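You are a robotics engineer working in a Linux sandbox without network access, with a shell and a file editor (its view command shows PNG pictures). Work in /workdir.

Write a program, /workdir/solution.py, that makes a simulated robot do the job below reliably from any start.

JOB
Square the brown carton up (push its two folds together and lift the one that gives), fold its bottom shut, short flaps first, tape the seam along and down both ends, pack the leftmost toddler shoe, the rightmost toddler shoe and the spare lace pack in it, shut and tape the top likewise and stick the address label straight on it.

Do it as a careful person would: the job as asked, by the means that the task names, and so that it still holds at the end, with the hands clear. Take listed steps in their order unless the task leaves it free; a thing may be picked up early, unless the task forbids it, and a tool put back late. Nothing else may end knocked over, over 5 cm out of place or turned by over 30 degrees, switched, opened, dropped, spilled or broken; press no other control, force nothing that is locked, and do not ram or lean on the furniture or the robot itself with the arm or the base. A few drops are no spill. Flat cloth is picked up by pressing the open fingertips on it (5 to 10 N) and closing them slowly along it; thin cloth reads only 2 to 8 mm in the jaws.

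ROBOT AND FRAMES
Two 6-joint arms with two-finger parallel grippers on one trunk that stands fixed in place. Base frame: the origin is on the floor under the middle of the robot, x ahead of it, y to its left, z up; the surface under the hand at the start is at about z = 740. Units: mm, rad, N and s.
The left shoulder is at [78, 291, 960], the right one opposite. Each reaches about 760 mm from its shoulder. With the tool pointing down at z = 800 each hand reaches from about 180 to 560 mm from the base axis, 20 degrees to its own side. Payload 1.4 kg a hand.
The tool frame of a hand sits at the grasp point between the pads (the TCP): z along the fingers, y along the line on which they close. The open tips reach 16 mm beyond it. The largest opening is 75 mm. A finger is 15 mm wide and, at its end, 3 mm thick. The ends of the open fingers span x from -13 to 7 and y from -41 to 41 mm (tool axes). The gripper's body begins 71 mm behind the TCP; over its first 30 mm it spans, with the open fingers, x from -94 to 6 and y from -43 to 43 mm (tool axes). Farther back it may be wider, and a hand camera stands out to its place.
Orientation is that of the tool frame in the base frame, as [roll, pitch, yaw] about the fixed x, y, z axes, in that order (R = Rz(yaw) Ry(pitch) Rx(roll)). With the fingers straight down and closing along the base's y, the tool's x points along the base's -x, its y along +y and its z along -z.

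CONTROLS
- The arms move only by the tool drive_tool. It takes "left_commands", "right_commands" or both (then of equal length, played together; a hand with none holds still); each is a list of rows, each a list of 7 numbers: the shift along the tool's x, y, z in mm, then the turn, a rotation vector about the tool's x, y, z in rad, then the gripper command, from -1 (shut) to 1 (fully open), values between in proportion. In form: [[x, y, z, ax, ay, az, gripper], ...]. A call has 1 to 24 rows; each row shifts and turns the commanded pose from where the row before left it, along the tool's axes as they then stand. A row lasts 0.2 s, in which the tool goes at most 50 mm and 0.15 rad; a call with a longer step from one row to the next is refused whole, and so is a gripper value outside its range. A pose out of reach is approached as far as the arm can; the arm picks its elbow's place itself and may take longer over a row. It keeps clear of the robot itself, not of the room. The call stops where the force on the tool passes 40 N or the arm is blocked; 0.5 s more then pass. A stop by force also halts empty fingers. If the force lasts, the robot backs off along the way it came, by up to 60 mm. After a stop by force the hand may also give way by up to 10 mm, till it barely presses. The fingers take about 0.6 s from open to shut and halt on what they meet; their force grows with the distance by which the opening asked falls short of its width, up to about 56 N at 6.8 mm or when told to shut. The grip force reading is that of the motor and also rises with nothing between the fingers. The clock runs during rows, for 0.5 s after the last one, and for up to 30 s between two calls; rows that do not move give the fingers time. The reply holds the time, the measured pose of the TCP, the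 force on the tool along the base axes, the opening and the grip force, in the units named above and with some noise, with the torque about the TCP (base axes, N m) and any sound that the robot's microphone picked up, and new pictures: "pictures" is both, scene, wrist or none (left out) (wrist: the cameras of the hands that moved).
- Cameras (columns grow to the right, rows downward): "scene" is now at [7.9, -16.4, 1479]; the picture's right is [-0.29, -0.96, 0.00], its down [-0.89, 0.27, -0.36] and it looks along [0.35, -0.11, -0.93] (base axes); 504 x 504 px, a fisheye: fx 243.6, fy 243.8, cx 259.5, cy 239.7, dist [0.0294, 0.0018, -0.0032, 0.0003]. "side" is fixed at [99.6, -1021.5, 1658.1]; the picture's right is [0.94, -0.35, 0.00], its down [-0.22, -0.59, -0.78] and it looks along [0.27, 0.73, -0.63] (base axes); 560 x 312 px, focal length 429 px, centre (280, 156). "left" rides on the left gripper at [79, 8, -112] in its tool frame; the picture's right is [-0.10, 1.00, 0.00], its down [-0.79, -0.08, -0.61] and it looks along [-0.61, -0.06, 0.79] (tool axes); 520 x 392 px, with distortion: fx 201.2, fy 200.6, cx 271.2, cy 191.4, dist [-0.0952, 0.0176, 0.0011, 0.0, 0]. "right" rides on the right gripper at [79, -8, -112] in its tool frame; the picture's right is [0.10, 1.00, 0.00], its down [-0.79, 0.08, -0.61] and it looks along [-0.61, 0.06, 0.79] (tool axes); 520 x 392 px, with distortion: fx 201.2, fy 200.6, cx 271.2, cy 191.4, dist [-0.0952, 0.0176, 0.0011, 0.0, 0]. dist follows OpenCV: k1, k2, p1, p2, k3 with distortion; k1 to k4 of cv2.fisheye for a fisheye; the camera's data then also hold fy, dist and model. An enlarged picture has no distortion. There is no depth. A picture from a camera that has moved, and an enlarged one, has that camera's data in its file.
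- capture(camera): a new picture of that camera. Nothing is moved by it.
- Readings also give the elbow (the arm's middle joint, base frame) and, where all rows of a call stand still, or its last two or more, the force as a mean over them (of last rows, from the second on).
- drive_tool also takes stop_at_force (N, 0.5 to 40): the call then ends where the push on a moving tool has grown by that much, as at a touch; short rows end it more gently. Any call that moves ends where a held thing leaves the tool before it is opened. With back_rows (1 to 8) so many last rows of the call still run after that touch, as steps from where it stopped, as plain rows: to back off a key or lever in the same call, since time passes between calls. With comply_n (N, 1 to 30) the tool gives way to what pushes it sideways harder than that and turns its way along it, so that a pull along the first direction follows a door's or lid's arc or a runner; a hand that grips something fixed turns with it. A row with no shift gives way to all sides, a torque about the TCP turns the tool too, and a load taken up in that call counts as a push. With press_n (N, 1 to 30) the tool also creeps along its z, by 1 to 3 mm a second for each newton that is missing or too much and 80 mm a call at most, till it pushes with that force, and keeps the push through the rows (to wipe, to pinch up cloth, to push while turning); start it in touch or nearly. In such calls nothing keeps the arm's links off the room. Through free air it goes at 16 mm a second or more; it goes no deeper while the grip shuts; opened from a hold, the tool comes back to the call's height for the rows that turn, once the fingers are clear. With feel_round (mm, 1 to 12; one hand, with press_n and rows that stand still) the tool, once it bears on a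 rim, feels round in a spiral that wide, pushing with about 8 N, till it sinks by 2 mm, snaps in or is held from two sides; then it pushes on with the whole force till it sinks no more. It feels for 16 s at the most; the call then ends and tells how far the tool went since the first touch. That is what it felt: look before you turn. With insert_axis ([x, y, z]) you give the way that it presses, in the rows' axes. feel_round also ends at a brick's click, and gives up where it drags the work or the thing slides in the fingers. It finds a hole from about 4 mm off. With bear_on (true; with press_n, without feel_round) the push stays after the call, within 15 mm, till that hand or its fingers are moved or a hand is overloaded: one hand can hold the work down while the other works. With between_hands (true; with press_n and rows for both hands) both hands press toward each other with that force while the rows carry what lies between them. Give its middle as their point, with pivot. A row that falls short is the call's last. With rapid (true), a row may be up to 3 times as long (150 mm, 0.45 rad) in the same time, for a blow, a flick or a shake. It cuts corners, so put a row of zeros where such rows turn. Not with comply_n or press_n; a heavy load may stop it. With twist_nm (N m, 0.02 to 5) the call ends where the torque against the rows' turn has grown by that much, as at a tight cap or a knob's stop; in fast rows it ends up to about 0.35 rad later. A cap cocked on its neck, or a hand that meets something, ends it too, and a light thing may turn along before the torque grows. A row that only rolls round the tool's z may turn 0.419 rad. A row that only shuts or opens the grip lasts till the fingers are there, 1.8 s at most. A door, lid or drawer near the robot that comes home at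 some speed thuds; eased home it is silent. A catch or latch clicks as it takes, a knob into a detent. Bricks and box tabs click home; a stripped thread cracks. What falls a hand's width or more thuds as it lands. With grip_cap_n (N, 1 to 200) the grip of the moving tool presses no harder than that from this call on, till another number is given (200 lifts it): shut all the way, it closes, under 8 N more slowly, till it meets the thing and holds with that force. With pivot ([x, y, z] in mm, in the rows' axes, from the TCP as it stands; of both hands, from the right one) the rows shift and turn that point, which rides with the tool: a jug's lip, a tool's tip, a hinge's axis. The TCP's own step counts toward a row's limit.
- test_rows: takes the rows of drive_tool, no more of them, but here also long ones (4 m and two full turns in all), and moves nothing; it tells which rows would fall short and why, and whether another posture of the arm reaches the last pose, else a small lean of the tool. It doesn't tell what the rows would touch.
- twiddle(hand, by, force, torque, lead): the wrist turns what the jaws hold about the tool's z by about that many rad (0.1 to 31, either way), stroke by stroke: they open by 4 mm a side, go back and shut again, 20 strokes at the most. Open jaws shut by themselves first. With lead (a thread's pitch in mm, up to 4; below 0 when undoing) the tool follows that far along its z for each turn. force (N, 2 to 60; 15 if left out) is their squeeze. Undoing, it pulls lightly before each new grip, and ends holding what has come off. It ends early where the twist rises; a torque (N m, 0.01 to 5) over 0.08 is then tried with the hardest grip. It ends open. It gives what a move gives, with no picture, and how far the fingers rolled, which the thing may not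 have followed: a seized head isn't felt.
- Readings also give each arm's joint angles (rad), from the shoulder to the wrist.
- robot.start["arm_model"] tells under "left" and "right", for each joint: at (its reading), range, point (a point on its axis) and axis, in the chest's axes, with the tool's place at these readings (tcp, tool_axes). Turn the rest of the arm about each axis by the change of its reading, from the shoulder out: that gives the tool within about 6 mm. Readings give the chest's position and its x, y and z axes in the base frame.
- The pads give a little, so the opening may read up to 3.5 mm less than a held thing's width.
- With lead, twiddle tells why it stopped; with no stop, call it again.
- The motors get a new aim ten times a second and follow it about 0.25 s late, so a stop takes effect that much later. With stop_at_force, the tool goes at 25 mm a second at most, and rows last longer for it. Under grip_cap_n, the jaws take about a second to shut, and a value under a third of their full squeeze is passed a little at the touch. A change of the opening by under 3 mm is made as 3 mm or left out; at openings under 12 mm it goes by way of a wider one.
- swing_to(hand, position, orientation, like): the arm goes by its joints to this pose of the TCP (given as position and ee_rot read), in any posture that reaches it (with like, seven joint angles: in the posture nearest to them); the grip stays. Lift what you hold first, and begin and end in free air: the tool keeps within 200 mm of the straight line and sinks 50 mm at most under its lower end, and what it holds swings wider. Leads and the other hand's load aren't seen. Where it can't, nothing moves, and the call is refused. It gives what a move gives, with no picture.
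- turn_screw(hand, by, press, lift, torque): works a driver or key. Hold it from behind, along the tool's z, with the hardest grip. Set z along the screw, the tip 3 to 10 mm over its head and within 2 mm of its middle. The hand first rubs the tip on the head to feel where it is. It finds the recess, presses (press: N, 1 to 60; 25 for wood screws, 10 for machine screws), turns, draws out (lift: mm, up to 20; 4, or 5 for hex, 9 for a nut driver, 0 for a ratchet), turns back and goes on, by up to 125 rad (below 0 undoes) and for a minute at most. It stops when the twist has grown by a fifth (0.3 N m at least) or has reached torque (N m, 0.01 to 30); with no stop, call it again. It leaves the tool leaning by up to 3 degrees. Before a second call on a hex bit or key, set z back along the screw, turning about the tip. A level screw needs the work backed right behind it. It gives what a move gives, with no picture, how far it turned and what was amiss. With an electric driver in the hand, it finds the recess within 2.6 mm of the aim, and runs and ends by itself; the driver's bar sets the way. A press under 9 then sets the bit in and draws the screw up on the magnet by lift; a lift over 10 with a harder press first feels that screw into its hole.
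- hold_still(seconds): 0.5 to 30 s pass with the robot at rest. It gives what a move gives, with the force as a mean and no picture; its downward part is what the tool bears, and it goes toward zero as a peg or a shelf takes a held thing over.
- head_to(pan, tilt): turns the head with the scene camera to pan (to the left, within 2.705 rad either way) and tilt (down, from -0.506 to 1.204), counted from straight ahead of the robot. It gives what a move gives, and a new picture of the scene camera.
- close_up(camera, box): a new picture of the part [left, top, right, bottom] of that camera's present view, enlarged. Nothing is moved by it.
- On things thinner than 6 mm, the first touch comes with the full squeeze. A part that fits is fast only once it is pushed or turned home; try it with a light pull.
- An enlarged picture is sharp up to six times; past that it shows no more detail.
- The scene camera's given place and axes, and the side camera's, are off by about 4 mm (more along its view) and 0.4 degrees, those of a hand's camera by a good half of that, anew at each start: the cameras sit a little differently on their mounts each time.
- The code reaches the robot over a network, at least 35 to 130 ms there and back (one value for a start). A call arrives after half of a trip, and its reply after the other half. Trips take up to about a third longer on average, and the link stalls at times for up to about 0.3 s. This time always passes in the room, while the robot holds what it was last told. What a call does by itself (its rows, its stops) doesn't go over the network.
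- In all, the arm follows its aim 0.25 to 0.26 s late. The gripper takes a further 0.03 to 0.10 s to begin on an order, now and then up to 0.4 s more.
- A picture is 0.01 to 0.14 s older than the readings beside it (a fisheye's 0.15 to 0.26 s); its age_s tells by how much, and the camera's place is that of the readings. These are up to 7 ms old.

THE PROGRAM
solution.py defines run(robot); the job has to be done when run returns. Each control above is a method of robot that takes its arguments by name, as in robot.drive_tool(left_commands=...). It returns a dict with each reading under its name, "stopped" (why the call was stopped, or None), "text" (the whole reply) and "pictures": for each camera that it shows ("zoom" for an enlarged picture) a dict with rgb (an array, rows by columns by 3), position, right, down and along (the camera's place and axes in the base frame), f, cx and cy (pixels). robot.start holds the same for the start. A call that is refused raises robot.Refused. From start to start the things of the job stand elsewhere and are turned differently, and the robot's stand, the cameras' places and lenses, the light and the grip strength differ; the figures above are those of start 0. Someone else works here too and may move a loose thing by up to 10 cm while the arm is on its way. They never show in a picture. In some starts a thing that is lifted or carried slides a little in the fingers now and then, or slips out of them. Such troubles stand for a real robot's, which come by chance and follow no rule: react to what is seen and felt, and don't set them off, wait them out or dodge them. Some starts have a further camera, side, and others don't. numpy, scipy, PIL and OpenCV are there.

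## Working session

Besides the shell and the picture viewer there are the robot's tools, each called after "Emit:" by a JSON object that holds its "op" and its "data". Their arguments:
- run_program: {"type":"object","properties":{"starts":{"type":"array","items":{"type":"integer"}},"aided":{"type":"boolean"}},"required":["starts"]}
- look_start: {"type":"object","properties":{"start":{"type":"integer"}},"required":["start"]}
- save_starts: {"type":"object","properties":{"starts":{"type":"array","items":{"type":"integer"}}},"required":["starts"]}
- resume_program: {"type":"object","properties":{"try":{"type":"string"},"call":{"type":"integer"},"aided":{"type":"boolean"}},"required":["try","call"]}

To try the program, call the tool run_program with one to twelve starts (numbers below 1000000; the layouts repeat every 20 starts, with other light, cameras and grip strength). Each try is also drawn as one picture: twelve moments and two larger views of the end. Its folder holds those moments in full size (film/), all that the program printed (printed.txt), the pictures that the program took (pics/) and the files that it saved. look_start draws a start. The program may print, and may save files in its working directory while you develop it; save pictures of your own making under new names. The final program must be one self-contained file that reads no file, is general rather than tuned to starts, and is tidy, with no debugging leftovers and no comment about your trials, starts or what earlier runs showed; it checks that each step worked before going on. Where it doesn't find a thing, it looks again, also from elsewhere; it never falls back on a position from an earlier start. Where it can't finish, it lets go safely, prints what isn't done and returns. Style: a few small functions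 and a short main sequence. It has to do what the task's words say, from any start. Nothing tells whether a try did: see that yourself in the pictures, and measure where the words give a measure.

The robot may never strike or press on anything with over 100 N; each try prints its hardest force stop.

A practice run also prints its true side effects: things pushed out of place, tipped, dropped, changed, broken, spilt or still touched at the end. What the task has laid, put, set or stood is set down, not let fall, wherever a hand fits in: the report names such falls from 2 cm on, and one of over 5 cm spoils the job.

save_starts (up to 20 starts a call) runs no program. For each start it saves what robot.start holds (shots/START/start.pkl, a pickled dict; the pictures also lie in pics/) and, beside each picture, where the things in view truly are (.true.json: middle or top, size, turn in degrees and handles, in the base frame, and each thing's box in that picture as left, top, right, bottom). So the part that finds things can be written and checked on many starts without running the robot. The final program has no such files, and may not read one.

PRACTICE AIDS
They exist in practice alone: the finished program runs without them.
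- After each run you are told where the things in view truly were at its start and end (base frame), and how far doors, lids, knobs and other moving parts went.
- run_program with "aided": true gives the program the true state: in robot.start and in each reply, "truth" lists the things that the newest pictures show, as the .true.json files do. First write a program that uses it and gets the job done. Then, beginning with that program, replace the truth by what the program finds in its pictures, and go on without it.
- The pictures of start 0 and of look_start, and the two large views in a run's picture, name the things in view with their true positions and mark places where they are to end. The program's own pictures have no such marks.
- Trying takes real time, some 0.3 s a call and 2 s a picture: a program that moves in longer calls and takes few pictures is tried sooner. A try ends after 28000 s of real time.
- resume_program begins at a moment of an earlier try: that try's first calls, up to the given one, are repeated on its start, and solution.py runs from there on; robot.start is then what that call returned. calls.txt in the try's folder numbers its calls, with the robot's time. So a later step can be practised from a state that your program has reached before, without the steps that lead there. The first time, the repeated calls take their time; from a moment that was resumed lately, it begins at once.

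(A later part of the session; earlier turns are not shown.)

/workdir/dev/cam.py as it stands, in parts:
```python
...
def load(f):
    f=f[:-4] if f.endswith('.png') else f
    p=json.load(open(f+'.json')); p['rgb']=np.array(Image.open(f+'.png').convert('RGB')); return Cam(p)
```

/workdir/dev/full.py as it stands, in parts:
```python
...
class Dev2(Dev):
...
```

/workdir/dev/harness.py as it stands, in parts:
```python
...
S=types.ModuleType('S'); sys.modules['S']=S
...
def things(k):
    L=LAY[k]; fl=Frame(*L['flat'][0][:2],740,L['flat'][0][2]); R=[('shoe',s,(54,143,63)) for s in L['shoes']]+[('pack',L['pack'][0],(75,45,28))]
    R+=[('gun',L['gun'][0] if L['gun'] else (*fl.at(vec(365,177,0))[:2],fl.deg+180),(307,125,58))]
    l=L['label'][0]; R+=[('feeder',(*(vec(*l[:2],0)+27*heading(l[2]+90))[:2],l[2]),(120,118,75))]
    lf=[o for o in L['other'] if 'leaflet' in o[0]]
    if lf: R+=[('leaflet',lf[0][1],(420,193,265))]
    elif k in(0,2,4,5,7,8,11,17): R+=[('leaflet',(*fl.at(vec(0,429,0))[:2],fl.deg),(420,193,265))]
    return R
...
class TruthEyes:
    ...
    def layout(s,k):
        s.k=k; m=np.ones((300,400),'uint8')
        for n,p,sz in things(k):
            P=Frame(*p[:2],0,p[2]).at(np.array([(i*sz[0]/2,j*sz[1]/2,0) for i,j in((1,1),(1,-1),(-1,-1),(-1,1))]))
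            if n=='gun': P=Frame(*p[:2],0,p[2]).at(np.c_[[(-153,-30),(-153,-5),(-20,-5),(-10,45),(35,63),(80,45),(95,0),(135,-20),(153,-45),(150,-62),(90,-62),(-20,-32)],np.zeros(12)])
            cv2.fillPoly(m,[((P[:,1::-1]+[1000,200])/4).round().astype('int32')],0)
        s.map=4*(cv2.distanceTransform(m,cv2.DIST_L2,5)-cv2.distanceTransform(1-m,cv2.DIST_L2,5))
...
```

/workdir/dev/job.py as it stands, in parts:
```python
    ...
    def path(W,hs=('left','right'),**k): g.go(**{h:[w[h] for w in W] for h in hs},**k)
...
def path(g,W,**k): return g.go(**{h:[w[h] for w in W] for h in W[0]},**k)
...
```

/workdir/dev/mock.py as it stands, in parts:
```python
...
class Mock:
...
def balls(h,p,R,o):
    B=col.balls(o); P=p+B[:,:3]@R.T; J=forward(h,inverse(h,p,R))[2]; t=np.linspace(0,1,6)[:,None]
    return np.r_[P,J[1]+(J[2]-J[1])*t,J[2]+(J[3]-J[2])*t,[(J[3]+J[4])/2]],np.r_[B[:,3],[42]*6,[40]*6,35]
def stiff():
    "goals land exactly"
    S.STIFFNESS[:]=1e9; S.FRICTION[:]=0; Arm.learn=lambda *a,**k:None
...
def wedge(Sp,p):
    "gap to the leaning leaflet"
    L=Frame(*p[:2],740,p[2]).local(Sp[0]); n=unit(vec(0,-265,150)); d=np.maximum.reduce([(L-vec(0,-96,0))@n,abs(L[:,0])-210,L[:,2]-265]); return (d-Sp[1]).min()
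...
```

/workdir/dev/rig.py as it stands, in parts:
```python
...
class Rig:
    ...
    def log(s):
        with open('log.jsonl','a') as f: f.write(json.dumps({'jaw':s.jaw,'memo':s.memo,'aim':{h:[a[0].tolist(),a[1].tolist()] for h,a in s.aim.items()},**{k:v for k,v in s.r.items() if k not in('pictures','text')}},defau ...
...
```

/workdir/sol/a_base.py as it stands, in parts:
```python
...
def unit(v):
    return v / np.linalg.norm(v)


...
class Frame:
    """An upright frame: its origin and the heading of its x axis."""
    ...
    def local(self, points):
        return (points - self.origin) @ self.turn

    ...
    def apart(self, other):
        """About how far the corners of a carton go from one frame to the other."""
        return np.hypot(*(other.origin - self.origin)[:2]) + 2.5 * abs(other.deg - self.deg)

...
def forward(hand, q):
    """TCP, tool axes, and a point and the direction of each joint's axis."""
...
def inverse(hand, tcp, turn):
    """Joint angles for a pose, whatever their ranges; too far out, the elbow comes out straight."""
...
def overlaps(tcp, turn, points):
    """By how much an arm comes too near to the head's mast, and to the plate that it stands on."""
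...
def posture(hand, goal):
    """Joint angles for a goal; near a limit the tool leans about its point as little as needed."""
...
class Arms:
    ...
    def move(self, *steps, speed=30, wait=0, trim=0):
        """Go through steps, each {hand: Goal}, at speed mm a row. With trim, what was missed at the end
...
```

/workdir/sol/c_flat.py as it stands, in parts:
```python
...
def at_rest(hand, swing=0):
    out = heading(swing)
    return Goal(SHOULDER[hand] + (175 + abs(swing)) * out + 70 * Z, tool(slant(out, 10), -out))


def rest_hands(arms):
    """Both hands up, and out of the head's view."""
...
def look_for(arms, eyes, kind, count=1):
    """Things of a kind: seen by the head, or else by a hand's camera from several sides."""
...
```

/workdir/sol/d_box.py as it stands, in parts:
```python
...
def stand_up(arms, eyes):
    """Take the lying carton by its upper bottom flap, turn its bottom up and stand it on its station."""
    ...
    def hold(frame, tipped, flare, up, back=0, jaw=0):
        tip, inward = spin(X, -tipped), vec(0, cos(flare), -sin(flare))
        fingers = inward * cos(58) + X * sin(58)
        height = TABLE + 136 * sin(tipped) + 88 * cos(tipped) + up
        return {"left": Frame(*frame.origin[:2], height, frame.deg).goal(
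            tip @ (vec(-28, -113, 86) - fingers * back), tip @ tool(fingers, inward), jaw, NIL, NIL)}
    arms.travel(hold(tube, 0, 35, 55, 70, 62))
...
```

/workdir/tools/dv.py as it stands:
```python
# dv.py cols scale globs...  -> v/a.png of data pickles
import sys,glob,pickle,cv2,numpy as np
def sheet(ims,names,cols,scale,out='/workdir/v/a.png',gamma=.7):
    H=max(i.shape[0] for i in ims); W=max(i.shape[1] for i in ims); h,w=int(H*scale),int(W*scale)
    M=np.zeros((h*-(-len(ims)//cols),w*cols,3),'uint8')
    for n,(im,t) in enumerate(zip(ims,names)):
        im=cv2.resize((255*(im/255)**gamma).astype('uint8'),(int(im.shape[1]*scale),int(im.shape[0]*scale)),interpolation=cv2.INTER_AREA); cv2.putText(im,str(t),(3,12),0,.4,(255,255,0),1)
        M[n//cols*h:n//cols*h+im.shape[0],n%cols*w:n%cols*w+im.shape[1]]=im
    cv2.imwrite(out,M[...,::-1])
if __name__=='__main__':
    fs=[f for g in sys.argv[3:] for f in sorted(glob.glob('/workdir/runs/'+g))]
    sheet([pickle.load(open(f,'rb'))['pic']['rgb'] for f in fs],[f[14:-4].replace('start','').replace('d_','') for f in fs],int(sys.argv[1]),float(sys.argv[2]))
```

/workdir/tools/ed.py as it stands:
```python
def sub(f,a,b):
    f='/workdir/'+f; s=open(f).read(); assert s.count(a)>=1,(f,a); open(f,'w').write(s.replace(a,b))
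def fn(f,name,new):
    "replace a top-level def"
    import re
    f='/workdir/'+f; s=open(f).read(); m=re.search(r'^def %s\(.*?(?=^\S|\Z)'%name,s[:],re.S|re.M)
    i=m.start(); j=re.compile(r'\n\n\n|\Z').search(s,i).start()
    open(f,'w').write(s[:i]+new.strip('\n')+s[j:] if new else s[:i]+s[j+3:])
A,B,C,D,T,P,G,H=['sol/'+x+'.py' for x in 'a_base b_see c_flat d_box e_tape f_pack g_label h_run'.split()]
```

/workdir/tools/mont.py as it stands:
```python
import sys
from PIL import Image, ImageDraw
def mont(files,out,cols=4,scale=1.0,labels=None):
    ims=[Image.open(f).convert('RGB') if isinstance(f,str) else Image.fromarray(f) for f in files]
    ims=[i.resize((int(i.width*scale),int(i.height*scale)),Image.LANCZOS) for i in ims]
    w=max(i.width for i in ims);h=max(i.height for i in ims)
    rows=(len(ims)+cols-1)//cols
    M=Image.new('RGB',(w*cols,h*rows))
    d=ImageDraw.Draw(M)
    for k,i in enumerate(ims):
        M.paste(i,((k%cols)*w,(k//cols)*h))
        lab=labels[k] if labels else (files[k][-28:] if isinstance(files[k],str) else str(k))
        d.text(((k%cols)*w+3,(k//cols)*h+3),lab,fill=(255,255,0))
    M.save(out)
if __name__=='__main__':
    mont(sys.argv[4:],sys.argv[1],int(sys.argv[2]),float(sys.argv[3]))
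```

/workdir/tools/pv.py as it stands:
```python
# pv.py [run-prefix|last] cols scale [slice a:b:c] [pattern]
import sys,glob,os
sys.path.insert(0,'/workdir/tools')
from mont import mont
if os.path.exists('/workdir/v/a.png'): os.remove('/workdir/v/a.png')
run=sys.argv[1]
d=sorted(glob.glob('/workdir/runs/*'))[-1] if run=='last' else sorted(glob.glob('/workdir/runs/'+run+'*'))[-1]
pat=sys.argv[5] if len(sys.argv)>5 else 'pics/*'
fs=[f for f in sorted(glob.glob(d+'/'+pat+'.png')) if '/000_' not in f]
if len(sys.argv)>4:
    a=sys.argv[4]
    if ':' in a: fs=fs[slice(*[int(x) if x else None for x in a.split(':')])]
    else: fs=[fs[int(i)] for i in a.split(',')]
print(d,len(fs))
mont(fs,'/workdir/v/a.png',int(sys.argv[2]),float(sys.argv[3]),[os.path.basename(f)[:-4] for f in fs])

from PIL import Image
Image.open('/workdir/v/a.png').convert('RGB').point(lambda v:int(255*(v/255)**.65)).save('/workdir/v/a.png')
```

```bash
cd /workdir; ls runs/087_start27/ runs/087_start27/film | tr '\n' ' '; python tools/pv.py 087_start27 3 .7 6:12 'film/*'
```

```text
runs/087_start27/: calls.txt ck_0look_round.pkl ck_1square_up.pkl ck_2stand_up.pkl d_004_shoe.pkl d_005_lacepack.pkl d_006_label.pkl d_007_tapegun.pkl d_009_tapegun.pkl d_010_tapegun.pkl d_012_flatcarton.pkl d_021_flatcarton.pkl d_039_box.pkl d_040_box.pkl d_053_box.pkl d_054_box.pkl d_059_spy.pkl film film.png pics printed.txt solution.py  runs/087_start27/film: 00_0s.png 01_3s.png 02_15s.png 03_22s.png 04_35s.png 05_51s.png 06_65s.png 07_82s.png 08_97s.png 09_103s.png 10_117s.png 11_125s.png /workdir/runs/087_start27 6
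```

View /workdir/v/a.png

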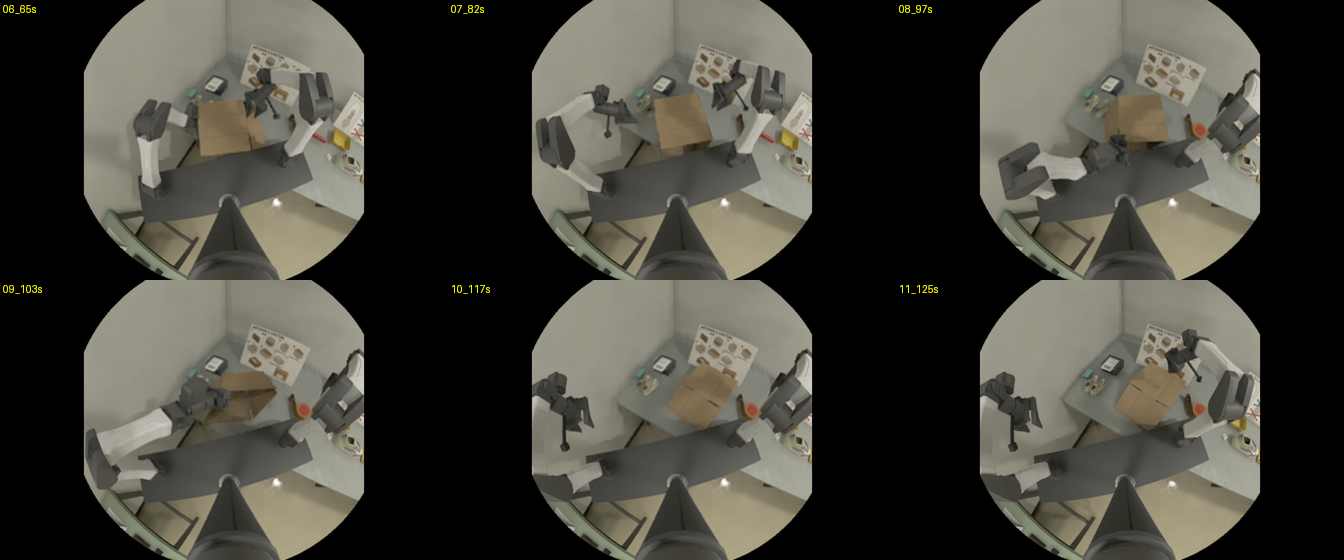

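```bash
cd /workdir; ls runs/087_start21 | tail -12 | tr '\n' ' '; ls runs/087_start30 | tail -12| tr '\n' ' '; python tools/dv.py 4 .7 '087_start27/d_021*' '087_start27/d_039*' '087_start27/d_053*' '087_start21/d_25[6-9]*' '087_start21/d_26[01]*' '087_start30/d_25[3-8]*'; python - <<'E'
from PIL import Image
a=[Image.open('/workdir/runs/087_start27/film/'+f).crop((200,70,480,270)).resize((560,400),Image.BICUBIC) for f in('08_97s.png','09_103s.png')]
b=Image.new('RGB',(1120,400)); b.paste(a[0],(0,0)); b.paste(a[1],(560,0)); b.point(lambda v:int(255*(v/255)**.65)).save('/workdir/v/b.png')
E
```

```text
d_258_spy.pkl d_260_spy.pkl d_262_spy.pkl d_264_spy.pkl d_268_box.pkl d_270_spy.pkl film film.png log.txt pics printed.txt solution.py d_255_spy.pkl d_257_spy.pkl d_259_spy.pkl d_261_spy.pkl d_265_box.pkl d_267_spy.pkl film film.png log.txt pics printed.txt solution.py 
```

View /workdir/v/a.png

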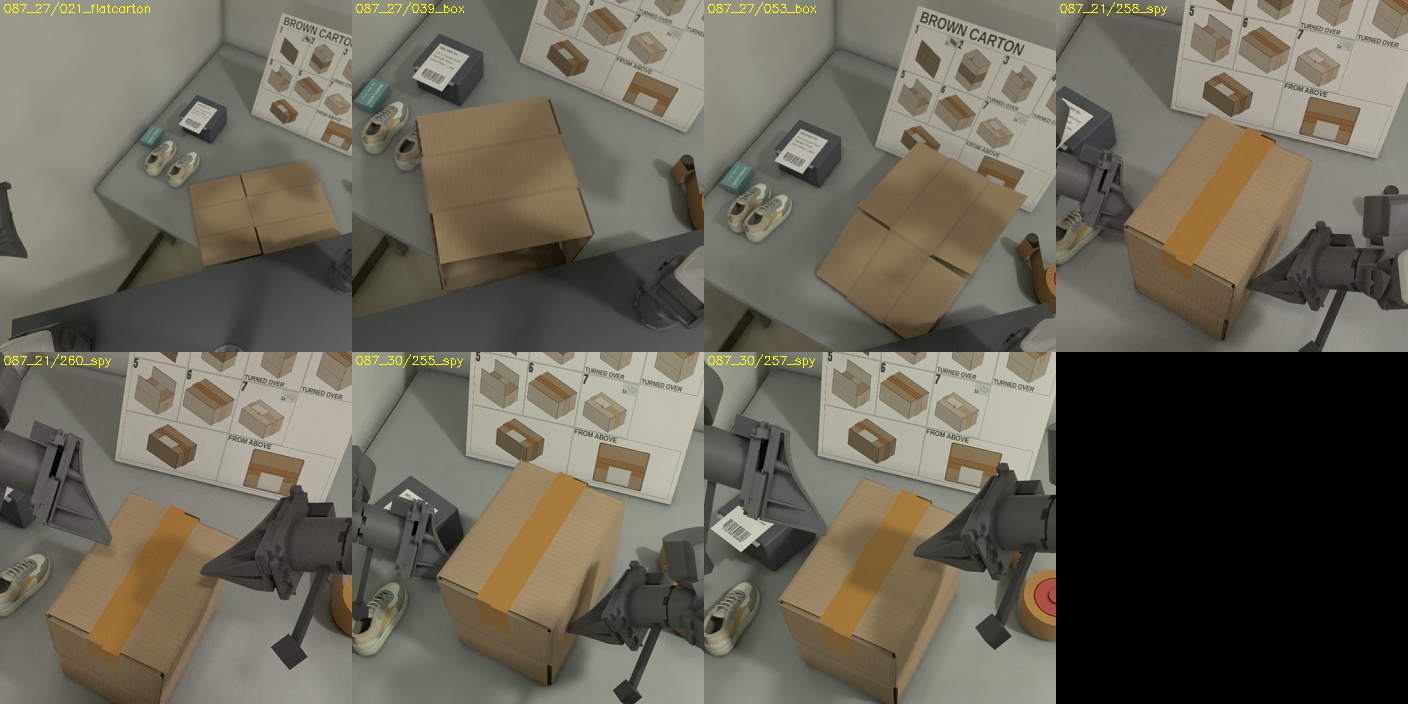

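View /workdir/v/b.png

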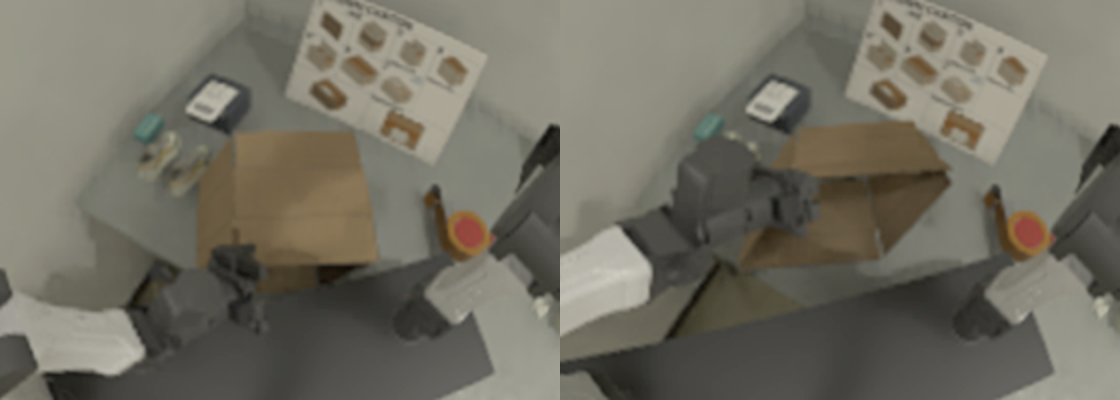

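```bash
cd /workdir
sed -n 40,54p runs/087_start27/calls.txt | cut -c1-160; cat > /tmp/q.py <<'E'
import sys; sys.path.insert(0,'/workdir/dev')
from mock import *
stiff(); S.print=lambda *a,**k:None
for t in((325,-114,-93),(321,-29,-93),(356,-162,-87),(328,-199,-94)):
    m=Mock(); arms=Arms(m); e=TruthEyes(None); e.layout(7); e.carton=lambda f=0:e.box; rest_hands(arms); m.log=[]; F=e.box=Frame(*t[:2],ON_SIDE,t[2])
    try: stand_up(arms,e)
    except Trouble: pass
    print(t)
    for i,(n,P,J) in enumerate(m.log):
        if i+1<len(m.log) and m.log[i+1][0]==n: continue
        p,R=P['left']; B=balls('left',p,R,J['left']); L=F.local(B[0]); d=np.linalg.norm((abs(L-[-122,0,0])-[2,133,86]).clip(0),axis=1)-B[1]; k=d.argmin()
        print('  ',n,F.local(p).round(),'z',(R[:,2]@F.turn*100).round(),'y',(R[:,1]@F.turn*100).round(),'gap',d.min().round(),((B[0][k]-p)@R).round(),'cam',F.local(p+R@HAND_CORNERS[0]).round())
E
python /tmp/q.py; sed -n 1,25p dev/col.py 2>/dev/null || sed -n 1,25p tools/col.py
```

```text
40 87.0 s close_up
41 91.8 s drive_tool
42 93.2 s drive_tool
43 94.0 s drive_tool
44 94.8 s drive_tool
45 97.3 s drive_tool
46 99.7 s drive_tool
47 102.5 s drive_tool
48 107.1 s drive_tool
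49 109.7 s drive_tool
50 111.2 s drive_tool
51 113.4 s drive_tool
52 116.8 s drive_tool
53 116.9 s close_up
54 117.2 s close_up
(325, -114, -93)
   2 [ -87. -143.  162.] z [ 85.  43. -30.] y [-0. 57. 82.] gap 60.0 [ -0. -35. -10.] cam [-226. -138.  158.]
   3 [ -87. -143.   89.] z [ 85.  43. -30.] y [-0. 57. 82.] gap 34.0 [ -3.  34. -30.] cam [-226. -138.   85.]
   4 [ -25. -112.   87.] z [ 85.  43. -30.] y [-0. 57. 82.] gap 18.0 [  79.   -0. -114.] cam [-164. -106.   83.]
   5 [ -28. -113.  100.] z [ 85.  43. -30.] y [ 0. 57. 82.] gap 22.0 [  79.   -0. -114.] cam [-167. -108.   96.]
(321, -29, -93)
   2 [ -87. -143.  162.] z [ 85.  43. -30.] y [-0. 57. 82.] gap 60.0 [ -0. -35. -10.] cam [-226. -138.  158.]
   3 [ -87. -143.   89.] z [ 77.  42. -47.] y [10. 65. 75.] gap 37.0 [  0. -35. -10.] cam [-225. -142.  107.]
   4 [ -25. -112.   87.] z [ 85.  43. -30.] y [-0. 57. 82.] gap 18.0 [  79.   -0. -114.] cam [-164. -106.   83.]
   5 [ -28. -113.  100.] z [ 85.  43. -30.] y [-0. 57. 82.] gap 22.0 [  79.    0. -114.] cam [-167. -108.   96.]
(356, -162, -87)
   2 [ -87. -143.  162.] z [ 85.  43. -30.] y [-0. 57. 82.] gap 60.0 [ -0. -35. -10.] cam [-226. -138.  158.]
   3 [ -87. -143.   89.] z [ 85.  43. -30.] y [-0. 57. 82.] gap 34.0 [ -3.  34. -30.] cam [-226. -138.   85.]
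   4 [ -25. -112.   87.] z [ 85.  43. -30.] y [ 0. 57. 82.] gap 18.0 [  79.   -0. -114.] cam [-164. -106.   83.]
   5 [ -28. -113.  100.] z [ 85.  43. -30.] y [-0. 57. 82.] gap 22.0 [  79.    0. -114.] cam [-167. -108.   96.]
(328, -199, -94)
   2 [ -87. -143.  162.] z [ 85.  43. -30.] y [-0. 57. 82.] gap 60.0 [ -0. -35. -10.] cam [-226. -138.  158.]
   3 [ -87. -143.   89.] z [ 85.  43. -30.] y [-0. 57. 82.] gap 34.0 [ -3.  34. -30.] cam [-226. -138.   85.]
   4 [ -25. -112.   87.] z [ 85.  43. -30.] y [-0. 57. 82.] gap 18.0 [  79.   -0. -114.] cam [-164. -106.   83.]
   5 [ -28. -113.  100.] z [ 85.  43. -30.] y [-0. 57. 82.] gap 22.0 [  79.    0. -114.] cam [-167. -108.   96.]
from rig import *
def balls(o=0):
    B=[]
    for z,x,r in((13,-3,3),(5,2,4),(5,-12,4),(-10,0,6),(-10,-25,6),(-30,-3,9),(-30,-25,9),(-30,-43,9),(-55,-7,13),(-55,-35,13),(-55,-62,13)):
        B+=[(x,s*min(o/2+r*.7,43-r),z,r) for s in(1,-1)]
    B+=[(x,y,-86,15) for x in(-9,-32,-56,-79) for y in(-28,0,28)]
    B+=[(x,y,z,6) for x in(0,-44,-88) for y in(-38,38) for z in(-77,-96)]
    B+=[(-44,0,-125,32),(-44,0,-166,38),(79,0,-114,22),(45,0,-120,8),(15,0,-125,8)]
    return np.array(B,float)
def spheres(h,p,R,o=0,arm=True):
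    B=balls(o); P=p+B[:,:3]@R.T; r=B[:,3]; q=ik(h,p,R)
    if arm and q is not None:
        J=fk(h,q,True)[2]; t=np.linspace(0,1,6)[:,None]
        P=np.r_[P,J[1]+(J[2]-J[1])*t,J[2]+(J[3]-J[2])*t,[(J[3]+J[4])/2]]; r=np.r_[r,[42]*6,[40]*6,35]
    return P,r
def gap(S,box):
    c,A,half=box; d=np.abs((S[0]-c)@A)-half
    return float((np.linalg.norm(np.maximum(d,0),axis=1)+np.minimum(d.max(1),0)-S[1]).min())
def apart(S,T): return float((np.linalg.norm(S[0][:,None]-T[0],axis=2)-S[1][:,None]-T[1]).min())
def flapbox(c,a,side,ang):
    "flap on top of a standing carton with wall centre c; side: outward unit vector"
    short=abs(side@a)>.7; H=c+side*(120 if short else 85)+Z*(46.6 if short else 51); k=np.radians(ang)
    d=Z*np.cos(k)-side*np.sin(k); n=side*np.cos(k)+Z*np.sin(k)
    return H+d*43+n*1.75,np.c_[d,n,np.cross(d,n)],V(43,1.75,82 if short else 118)
def wallbox(c,a,side):
```

```bash
cd /workdir; cat tools/handerr.py; python - <<'E'
import pickle
d=pickle.load(open('/workdir/runs/087_start27/d_010_tapegun.pkl','rb'))
for t in d['truth'][:5]: print(t)
print({k:v for k,v in d['pic'].items() if k!='rgb'})
E
```

```text
import sys; sys.path[:0]=['/workdir/dev','/workdir/tools']
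from rig import *; from cam import *; from layouts import things
from scipy.ndimage import map_coordinates,gaussian_filter
from scipy.optimize import least_squares
import pickle
def run(k,name):
    T={t['name']:t for t in things(k)}
    if 'brown carton inside' not in T or 'brown carton left wall' not in T: return
    a=head(T['brown carton inside']['yaw']); u=np.cross(Z,a); L=V(*T['brown carton left wall']['centre'])-a*85; L[2]=740
    segs=[((0,-137,8),(0,137,8)),((410,-137,10),(410,137,10)),((0,-132.6,9),(167,-132.6,12)),((0,132.6,9),(167,132.6,12)),((173,-137,14),(410,-137,10)),((173,137,14),(410,137,10))]
    P=[];D=[]
    for p,q in segs:
        p,q=V(*p),V(*q)
        for t in np.linspace(.04,.96,25): P.append(p+(q-p)*t); D.append(unit(q-p))
    B=np.c_[a,u,Z]; P=L+np.array(P)@B.T; D=np.array(D)@B.T
    c=load(f'shots/{k}/pics/000_{name}.png'); I=gaussian_filter(c.rgb.astype(float),(.7,.7,0)); M=(I[...,0]-I[...,2])/(I.sum(2)+15); M=I[...,0]-I[...,1]*1.05
    pos0,R0=c.pos.copy(),c.R.copy()
    def proj(x,Q): c.pos=pos0+x[:3]; c.R=Rot.from_rotvec(np.radians(x[3:])).as_matrix()@R0; return c.project(Q)
    x=np.zeros(6); cen=L+a*205
    for w in(25,18,10,5,3,3):
        uv=proj(x,P); t=proj(x,P+D)-uv; n=np.c_[t[:,1],-t[:,0]]; n/=np.linalg.norm(n,axis=1)[:,None]; n*=np.sign(((uv-proj(x,cen))*n).sum(1))[:,None]
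        s=np.arange(-w,w+.01,.25); Q=uv[:,None]+n[:,None]*s[:,None]; f=lambda o:map_coordinates(M,[(Q+n[:,None]*o)[...,1]-.5,(Q+n[:,None]*o)[...,0]-.5],order=1,cval=np.nan)
        G=np.nan_to_num(f(-1)-f(1)); j=G.argmax(1); ok=(G.max(1)>5)&(P[:,0]>215); tg=Q[np.arange(len(P)),j]
        if ok.sum()<30: return
        r=least_squares(lambda x:np.r_[((proj(x,P)-tg)*n).sum(1)[ok],x[:3]/25,x[3:]/8],x,loss='cauchy',f_scale=max(.5,w/6)); x=r.x
    S=pickle.load(open(f'shots/{k}/start.pkl','rb')); tcp=V(*S[name+'_position']) if name!='scene' else pos0
    e=pos0+x[:3]+Rot.from_rotvec(np.radians(x[3:])).apply(tcp-pos0)-tcp
    print(k,name,'cam',x[:3].round(),'rot',x[3:].round(1),'tcp',e.round(),'n',(abs(r.fun[:-6])<1).sum(),ok.sum())
for k in range(20):
    for n in('right','left'): run(k,n)
{'name': 'toddler shoe', 'centre': [590.0, 62.0, 771.0], 'size': [54.0, 143.0, 63.0], 'yaw': -132.0, 'tilt': 0, 'foot_top_z': [740.0, 803.0]}
{'name': 'brown carton inside', 'top': [347.0, -106.0, 828.0], 'size': [228.0, 158.0], 'yaw': -135.0}
{'name': 'toddler shoe', 'centre': [527.0, -2.0, 771.0], 'size': [54.0, 143.0, 63.0], 'yaw': -138.0, 'tilt': 0, 'foot_top_z': [740.0, 803.0]}
{'name': 'spare lace pack', 'centre': [679.0, 78.0, 754.0], 'size': [75.0, 45.0, 28.0], 'yaw': 140.0, 'tilt': 0, 'foot_top_z': [740.0, 768.0]}
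{'name': 'address label', 'centre': [669.0, -86.0, 815.0], 'size': [76.0, 114.0, 0.0], 'yaw': -135.0, 'tilt': 0, 'foot_top_z': [814.0, 816.0]}
{'position': array([ 109.9, -425.9, 1138.8]), 'right': array([ 0.8608,  0.5084, -0.0218]), 'down': array([ 0.3598, -0.5778,  0.7326]), 'along': array([ 0.3599, -0.6385, -0.6803]), 'f': 201.2, 'cx': 271.2, 'cy': 191.4, 'fy': 200.6, 'dist': array([-0.0952,  0.0176,  0.0011,  0.    ,  0.    ]), 'model': 'radial', 'age_s': 0.048}
```

```bash
cd /workdir; PYTHONPATH=tools python - <<'E'
from ed import *
sub(D,"inward * cos(58) + X * sin(58)","inward * cos(54) + X * sin(54)"); sub(D,"vec(-28, -113, 86)","vec(-48, -113, 86)")
E
python /tmp/q.py | grep -v "^   [23] "
cat > dev/calplan.py <<'E'
from mock import *
rng=np.random.default_rng(0); C=vec(370,-90,750); T=things(3); out={}
rest={h:balls(h,*forward(h,posture(h,at_rest(h,-65 if h=='right' else 0)))[:2],75) for h in SIDE}
def safe(h,q):
    p,R,J,_=forward(h,q)
    if overlaps(p,R,J).any() or abs(inverse(h,p,R)-q).max()>1e-3: return False
    B=balls(h,p,R,75); o=rest['left' if h=='right' else 'right']
    return (B[0][:-13,2]-B[1][:-13]).min()>895 and col.apart(B,o)>75 and col.apart(B,col.MAST)>60 and B[0][:,1].max()<370 and all(wedge(B,t[1])>50 for t in T if t[0]=='leaflet')
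for h in SIDE:
    Q=[]
    while len(Q)<250:
        q=rng.uniform(LOW+.15,HIGH-.15); q[0]=rng.uniform(-.6,1.2); p,R=forward(h,q)[:2]; v=C-p-R@vec(79,0,-112); d=np.linalg.norm(v)
        if 260<d<480 and -v[2]/d>.6 and (v/d)@R@unit(vec(-.4,0,.9))>cos(26) and safe(h,q): Q+=[q]
    Q=np.array(Q); pick=[0]
    for _ in range(25): pick+=[np.linalg.norm((Q[:,None]-Q[pick])*[2,1.5,1.5,1,1,.7],axis=2).min(1).argmax()]
    cur=posture(h,at_rest(h,-65 if h=='right' else 0)); home=cur; L=[]; left=[Q[i] for i in pick]
    while left:
        left.sort(key=lambda q:np.linalg.norm(q-cur)); i=next((i for i,q in enumerate(left) if all(safe(h,x) for x in np.linspace(cur,q,10)[1:])),None)
        if i is None: break
        cur=left.pop(i); L+=[cur]
    back=L[-2::-1]; n=next(i for i,q in enumerate(back) if i>2 and all(safe(h,x) for x in np.linspace(q,home,10)[:-1]))
    out[h]=L+back[:n+1]; print(h,len(L),n,np.array(L).min(0),np.array(L).max(0))
pickle.dump(out,open('/workdir/dev/calq.pkl','wb'))
E
python dev/calplan.py; cat > solution.py <<'E'
import sys; sys.path.insert(0,'/workdir/dev')
from full import *
def run(robot):
    d=Dev2(robot); arms=d.arms; rest_hands(arms); look_for(arms,d.eyes,FLAT); out=[]
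    for h,Q in pickle.load(open('/workdir/dev/calq.pkl','rb')).items():
        for q in Q:
            p,R=forward(h,q)[:2]; arms.move({h:Goal(p,R,None,NIL,NIL)},speed=48,wait=1); r=d.tap.capture(camera=h)
            out+=[dict(h=h,q=np.delete(d.tap.last[h+'_joint angles'],2),tcp=arms[h].tcp,turn=arms[h].turn,pic=r['pictures'][h])]
        arms.move({h:at_rest(h,-65 if h=='right' else 0)},speed=48)
    pickle.dump(out,open('cal.pkl','wb'))
E
```

```text
(325, -114, -93)
   4 [ -46. -112.   87.] z [ 81.  48. -34.] y [ 0. 57. 82.] gap 29.0 [ -9.  -0. -86.] cam [-184. -114.   89.]
   5 [ -48. -113.  100.] z [ 81.  48. -34.] y [-0. 57. 82.] gap 32.0 [ -7.  -9. -55.] cam [-187. -116.  102.]
(321, -29, -93)
   4 [ -46. -112.   87.] z [ 80.  48. -36.] y [ 1. 58. 81.] gap 30.0 [ -9. -28. -86.] cam [-184. -115.   91.]
   5 [ -48. -113.  100.] z [ 81.  48. -34.] y [-0. 57. 82.] gap 32.0 [ -7.  -9. -55.] cam [-187. -116.  102.]
(356, -162, -87)
   4 [ -46. -112.   87.] z [ 81.  48. -34.] y [ 0. 57. 82.] gap 29.0 [ -9.  -0. -86.] cam [-184. -114.   89.]
   5 [ -48. -113.  100.] z [ 81.  48. -34.] y [ 0. 57. 82.] gap 32.0 [ -7.  -9. -55.] cam [-187. -116.  102.]
(328, -199, -94)
   4 [ -46. -112.   87.] z [ 81.  48. -34.] y [ 0. 57. 82.] gap 29.0 [ -9.  -0. -86.] cam [-184. -114.   89.]
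   5 [ -48. -113.  100.] z [ 81.  48. -34.] y [-0. 57. 82.] gap 32.0 [ -7.  -9. -55.] cam [-187. -116.  102.]
left 26 3 [-0.23 -0.72  0.59 -0.76  0.43 -1.72] [1.2  0.89 2.8  1.37 2.25 1.89]
right 26 3 [-0.57 -1.27  1.04  0.    0.45 -1.86] [1.19 0.64 2.88 1.36 2.42 1.88]
```

Emit:
{"op": "run_program", "data": {"starts": [3,43], "aided": true}}

```text
start 3: the program crashed; ended at 134 s after 112 calls; force stops 0; side effects: none; picture: runs/088_start3/film.png
truly, at the start (base frame, mm): brown carton middle [405.0, -44.0, 742.0], turned -102.0 degrees; toddler shoe middle [570.0, 231.0, 771.0], turned -128.0 degrees; brown carton inside top [362.0, -34.0, 828.0], turned -102.0 degrees; toddler shoe middle [501.0, 129.0, 771.0], turned -113.0 degrees; spare lace pack middle [434.0, 261.0, 754.0], turned -31.0 degrees; address label middle [673.0, 30.0, 815.0], turned -102.0 degrees; brown carton front bottom flap middle [313.0, -24.0, 742.0], turned to 0.0 degrees (shut 90.0, open 0.0); brown carton left bottom flap middle [325.0, 10.0, 749.0], turned to 0.0 degrees (shut 90.0, open 0.0); brown carton back bottom flap middle [278.0, -190.0, 752.0], turned to 0.0 degrees (shut 90.0, open 0.0); brown carton right bottom flap middle [274.0, -225.0, 745.0], turned to -0.0 degrees (shut 90.0, open 0.0); brown carton left wall middle [413.0, -9.0, 749.0], turned to 2.0 degrees (shut 90.0, open 0.0); brown carton back wall middle [370.0, -210.0, 752.0], turned to 178.0 degrees (shut 90.0, open 0.0); brown carton right wall middle [362.0, -244.0, 745.0], turned to 2.0 degrees (shut 90.0, open 0.0); brown carton left top flap middle [500.0, -28.0, 749.0], turned to 0.0 degrees (shut 90.0, open 0.0); brown carton front top flap middle [497.0, -63.0,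 742.0], turned to 0.0 degrees (shut 90.0, open 0.0); brown carton back top flap middle [461.0, -229.0, 752.0], turned to 0.0 degrees (shut 90.0, open 0.0)
truly, at the end (base frame, mm): toddler shoe middle [570.0, 231.0, 771.0], turned -128.0 degrees; brown carton inside top [362.0, -34.0, 828.0], turned -102.0 degrees; toddler shoe middle [501.0, 129.0, 771.0], turned -113.0 degrees; spare lace pack middle [434.0, 261.0, 754.0], turned -31.0 degrees; address label middle [673.0, 30.0, 815.0], turned -102.0 degrees; brown carton right bottom flap middle [274.0, -225.0, 745.0], turned to -0.0 degrees (shut 90.0, open 0.0); brown carton back bottom flap middle [278.0, -190.0, 752.0], turned to 0.0 degrees (shut 90.0, open 0.0); brown carton right wall middle [362.0, -244.0, 745.0], turned to 2.0 degrees (shut 90.0, open 0.0); brown carton back wall middle [370.0, -210.0, 752.0], turned to 178.0 degrees (shut 90.0, open 0.0); red tape gun middle [242.0, -484.0, 769.0], turned 49.0 degrees; brown carton back top flap middle [461.0, -229.0, 752.0], turned to 0.0 degrees (shut 90.0, open 0.0); brown carton front bottom flap middle [313.0, -24.0, 742.0], turned to 0.0 degrees (shut 90.0, open 0.0); brown carton left bottom flap middle [325.0, 10.0, 749.0], turned to 0.0 degrees (shut 90.0, open 0.0); brown carton left wall middle [413.0, -9.0, 749.0], turned to 2.0 degrees (shut 90.0, open 0.0); brown carton front top flap middle [497.0, -63.0, 742.0], turned to 0.0 degrees (shut 90.0, open 0.0); brown carton left top flap middle [500.0, -28.0, 749.0], turned to 0.0 degrees (shut 90.0, open 0.0)
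truly, parts that move: brown carton front bottom flap turns from 90 (shut) to 0 (open) degrees: 0 at the start, 0 to 0 on the way, 0 at the end; brown carton left bottom flap turns from 90 (shut) to 0 (open) degrees: 0 at the start, 0 to 0 on the way, 0 at the end; brown carton back bottom flap turns from 90 (shut) to 0 (open) degrees: 0 at the start, 0 to 0 on the way, 0 at the end; brown carton right bottom flap turns from 90 (shut) to 0 (open) degrees: -0 at the start, -0 to -0 on the way, -0 at the end; brown carton left wall turns from 90 (shut) to 0 (open) degrees: 2 at the start, 2 to 2 on the way, 2 at the end; brown carton back wall turns from 90 (shut) to 0 (open) degrees: 178 at the start, 178 to 178 on the way, 178 at the end; brown carton right wall turns from 90 (shut) to 0 (open) degrees: 2 at the start, 2 to 2 on the way, 2 at the end; brown carton left top flap turns from 90 (shut) to 0 (open) degrees: 0 at the start, 0 to 0 on the way, 0 at the end
   ! 29 the left forearm leant on something, up to 13 N
   ! 31 the left forearm leant on something, up to 13 N
   ! 70 right hand out of reach, approached as far as the arm can: row 5 (row 5: the arm would meet the robot's body; short by 9.0 mm and 0.0 rad)
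   ! 80 right hand out of reach, approached as far as the arm can: row 8 (row 8: the arm would meet the robot's body; short by 6.0 mm and 0.07 rad)
   ! 112 right hand out of reach, approached as far as the arm can: row 6 (row 6: joint 6 at its end (1 is at the shoulder); short by 26.0 mm and 0.035 rad)
Traceback (most recent call last):
  File "solution.py", line 7, in run
    p,R=forward(h,q)[:2]; arms.move({h:Goal(p,R,None,NIL,NIL)},speed=48,wait=1); r=d.tap.capture(camera=h)
                          ~~~~~~~~~^^^^^^^^^^^^^^^^^^^^^^^^^^^^^^^^^^^^^^^^^^^^
  File "/workdir/sol/a_base.py", line 314, in move
    self.drive(rows)
    ~~~~~~~~~~^^^^^^
  File "/workdir/sol/a_base.py", line 282, in drive
    raise Trouble(reply["stopped"] or "an arm fell short")
S.Trouble: an arm fell short

start 43: the program crashed; ended at 136 s after 112 calls; force stops 0; side effects: none; picture: runs/088_start43/film.png
truly, at the start (base frame, mm): brown carton middle [405.0, -44.0, 742.0], turned -102.0 degrees; toddler shoe middle [570.0, 231.0, 771.0], turned -128.0 degrees; brown carton inside top [362.0, -34.0, 828.0], turned -102.0 degrees; toddler shoe middle [501.0, 129.0, 771.0], turned -113.0 degrees; spare lace pack middle [434.0, 261.0, 754.0], turned -31.0 degrees; address label middle [673.0, 30.0, 815.0], turned -102.0 degrees; brown carton back bottom flap middle [278.0, -190.0, 752.0], turned to 0.0 degrees (shut 90.0, open 0.0); brown carton front bottom flap middle [313.0, -24.0, 742.0], turned to 0.0 degrees (shut 90.0, open 0.0); brown carton back wall middle [369.0, -210.0, 752.0], turned to 178.0 degrees (shut 90.0, open 0.0); brown carton left bottom flap middle [325.0, 9.0, 749.0], turned to 0.0 degrees (shut 90.0, open 0.0); brown carton left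 wall middle [413.0, -9.0, 749.0], turned to 2.0 degrees (shut 90.0, open 0.0); brown carton back top flap middle [461.0, -230.0, 752.0], turned to 0.0 degrees (shut 90.0, open 0.0); brown carton front top flap middle [497.0, -63.0, 742.0], turned to 0.0 degrees (shut 90.0, open 0.0); brown carton left top flap middle [500.0, -28.0, 749.0], turned to 0.0 degrees (shut 90.0, open 0.0); red tape gun middle [242.0, -484.0, 769.0], turned 49.0 degrees; label feeder middle [699.0, 24.0, 777.0], turned -102.0 degrees
truly, at the end (base frame, mm): toddler shoe middle [570.0, 231.0, 771.0], turned -128.0 degrees; brown carton inside top [362.0, -34.0, 828.0], turned -102.0 degrees; toddler shoe middle [501.0, 129.0, 771.0], turned -113.0 degrees; spare lace pack middle [434.0, 261.0, 754.0], turned -31.0 degrees; address label middle [673.0, 30.0, 815.0], turned -102.0 degrees; brown carton back bottom flap middle [278.0, -190.0, 752.0], turned to 0.0 degrees (shut 90.0, open 0.0); brown carton back wall middle [369.0, -210.0, 752.0], turned to 178.0 degrees (shut 90.0, open 0.0); red tape gun middle [242.0, -484.0, 769.0], turned 49.0 degrees; brown carton back top flap middle [461.0, -230.0, 752.0], turned to 0.0 degrees (shut 90.0, open 0.0); brown carton front bottom flap middle [313.0, -24.0, 742.0], turned to 0.0 degrees (shut 90.0, open 0.0); brown carton left bottom flap middle [325.0, 9.0, 749.0], turned to 0.0 degrees (shut 90.0, open 0.0); brown carton left wall middle [413.0, -9.0, 749.0], turned to 2.0 degrees (shut 90.0, open 0.0); brown carton front top flap middle [497.0, -63.0, 742.0], turned to 0.0 degrees (shut 90.0, open 0.0); brown carton left top flap middle [500.0, -28.0, 749.0], turned to 0.0 degrees (shut 90.0, open 0.0); carton leaflet middle [658.0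, -373.0, 873.0], turned -107.0 degrees
truly, parts that move: brown carton back bottom flap turns from 90 (shut) to 0 (open) degrees: 0 at the start, 0 to 0 on the way, 0 at the end; brown carton front bottom flap turns from 90 (shut) to 0 (open) degrees: 0 at the start, 0 to 0 on the way, 0 at the end; brown carton back wall turns from 90 (shut) to 0 (open) degrees: 178 at the start, 178 to 178 on the way, 178 at the end; brown carton left bottom flap turns from 90 (shut) to 0 (open) degrees: 0 at the start, 0 to 0 on the way, 0 at the end; brown carton left wall turns from 90 (shut) to 0 (open) degrees: 2 at the start, 2 to 2 on the way, 2 at the end; brown carton back top flap turns from 90 (shut) to 0 (open) degrees: 0 at the start, 0 to 0 on the way, 0 at the end; brown carton front top flap turns from 90 (shut) to 0 (open) degrees: 0 at the start, 0 to 0 on the way, 0 at the end; brown carton left top flap turns from 90 (shut) to 0 (open) degrees: 0 at the start, 0 to 0 on the way, 0 at the end
   ! 29 the left forearm leant on something, up to 12 N
   ! 31 the left forearm leant on something, up to 15 N
   ! 70 right hand out of reach, approached as far as the arm can: row 5 (row 5: the arm would meet the robot's body; short by 8.0 mm and 0.0 rad)
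   ! 80 right hand out of reach, approached as far as the arm can: row 8 (row 8: the arm would meet the robot's body; short by 6.0 mm and 0.07 rad)
   ! 112 right hand out of reach, approached as far as the arm can: row 6 (row 6: joint 6 at its end (1 is at the shoulder); short by 27.0 mm and 0.035 rad)
Traceback (most recent call last):
  File "solution.py", line 7, in run
    p,R=forward(h,q)[:2]; arms.move({h:Goal(p,R,None,NIL,NIL)},speed=48,wait=1); r=d.tap.capture(camera=h)
                          ~~~~~~~~~^^^^^^^^^^^^^^^^^^^^^^^^^^^^^^^^^^^^^^^^^^^^
  File "/workdir/sol/a_base.py", line 314, in move
    self.drive(rows)
    ~~~~~~~~~~^^^^^^
  File "/workdir/sol/a_base.py", line 282, in drive
    raise Trouble(reply["stopped"] or "an arm fell short")
S.Trouble: an arm fell short
```

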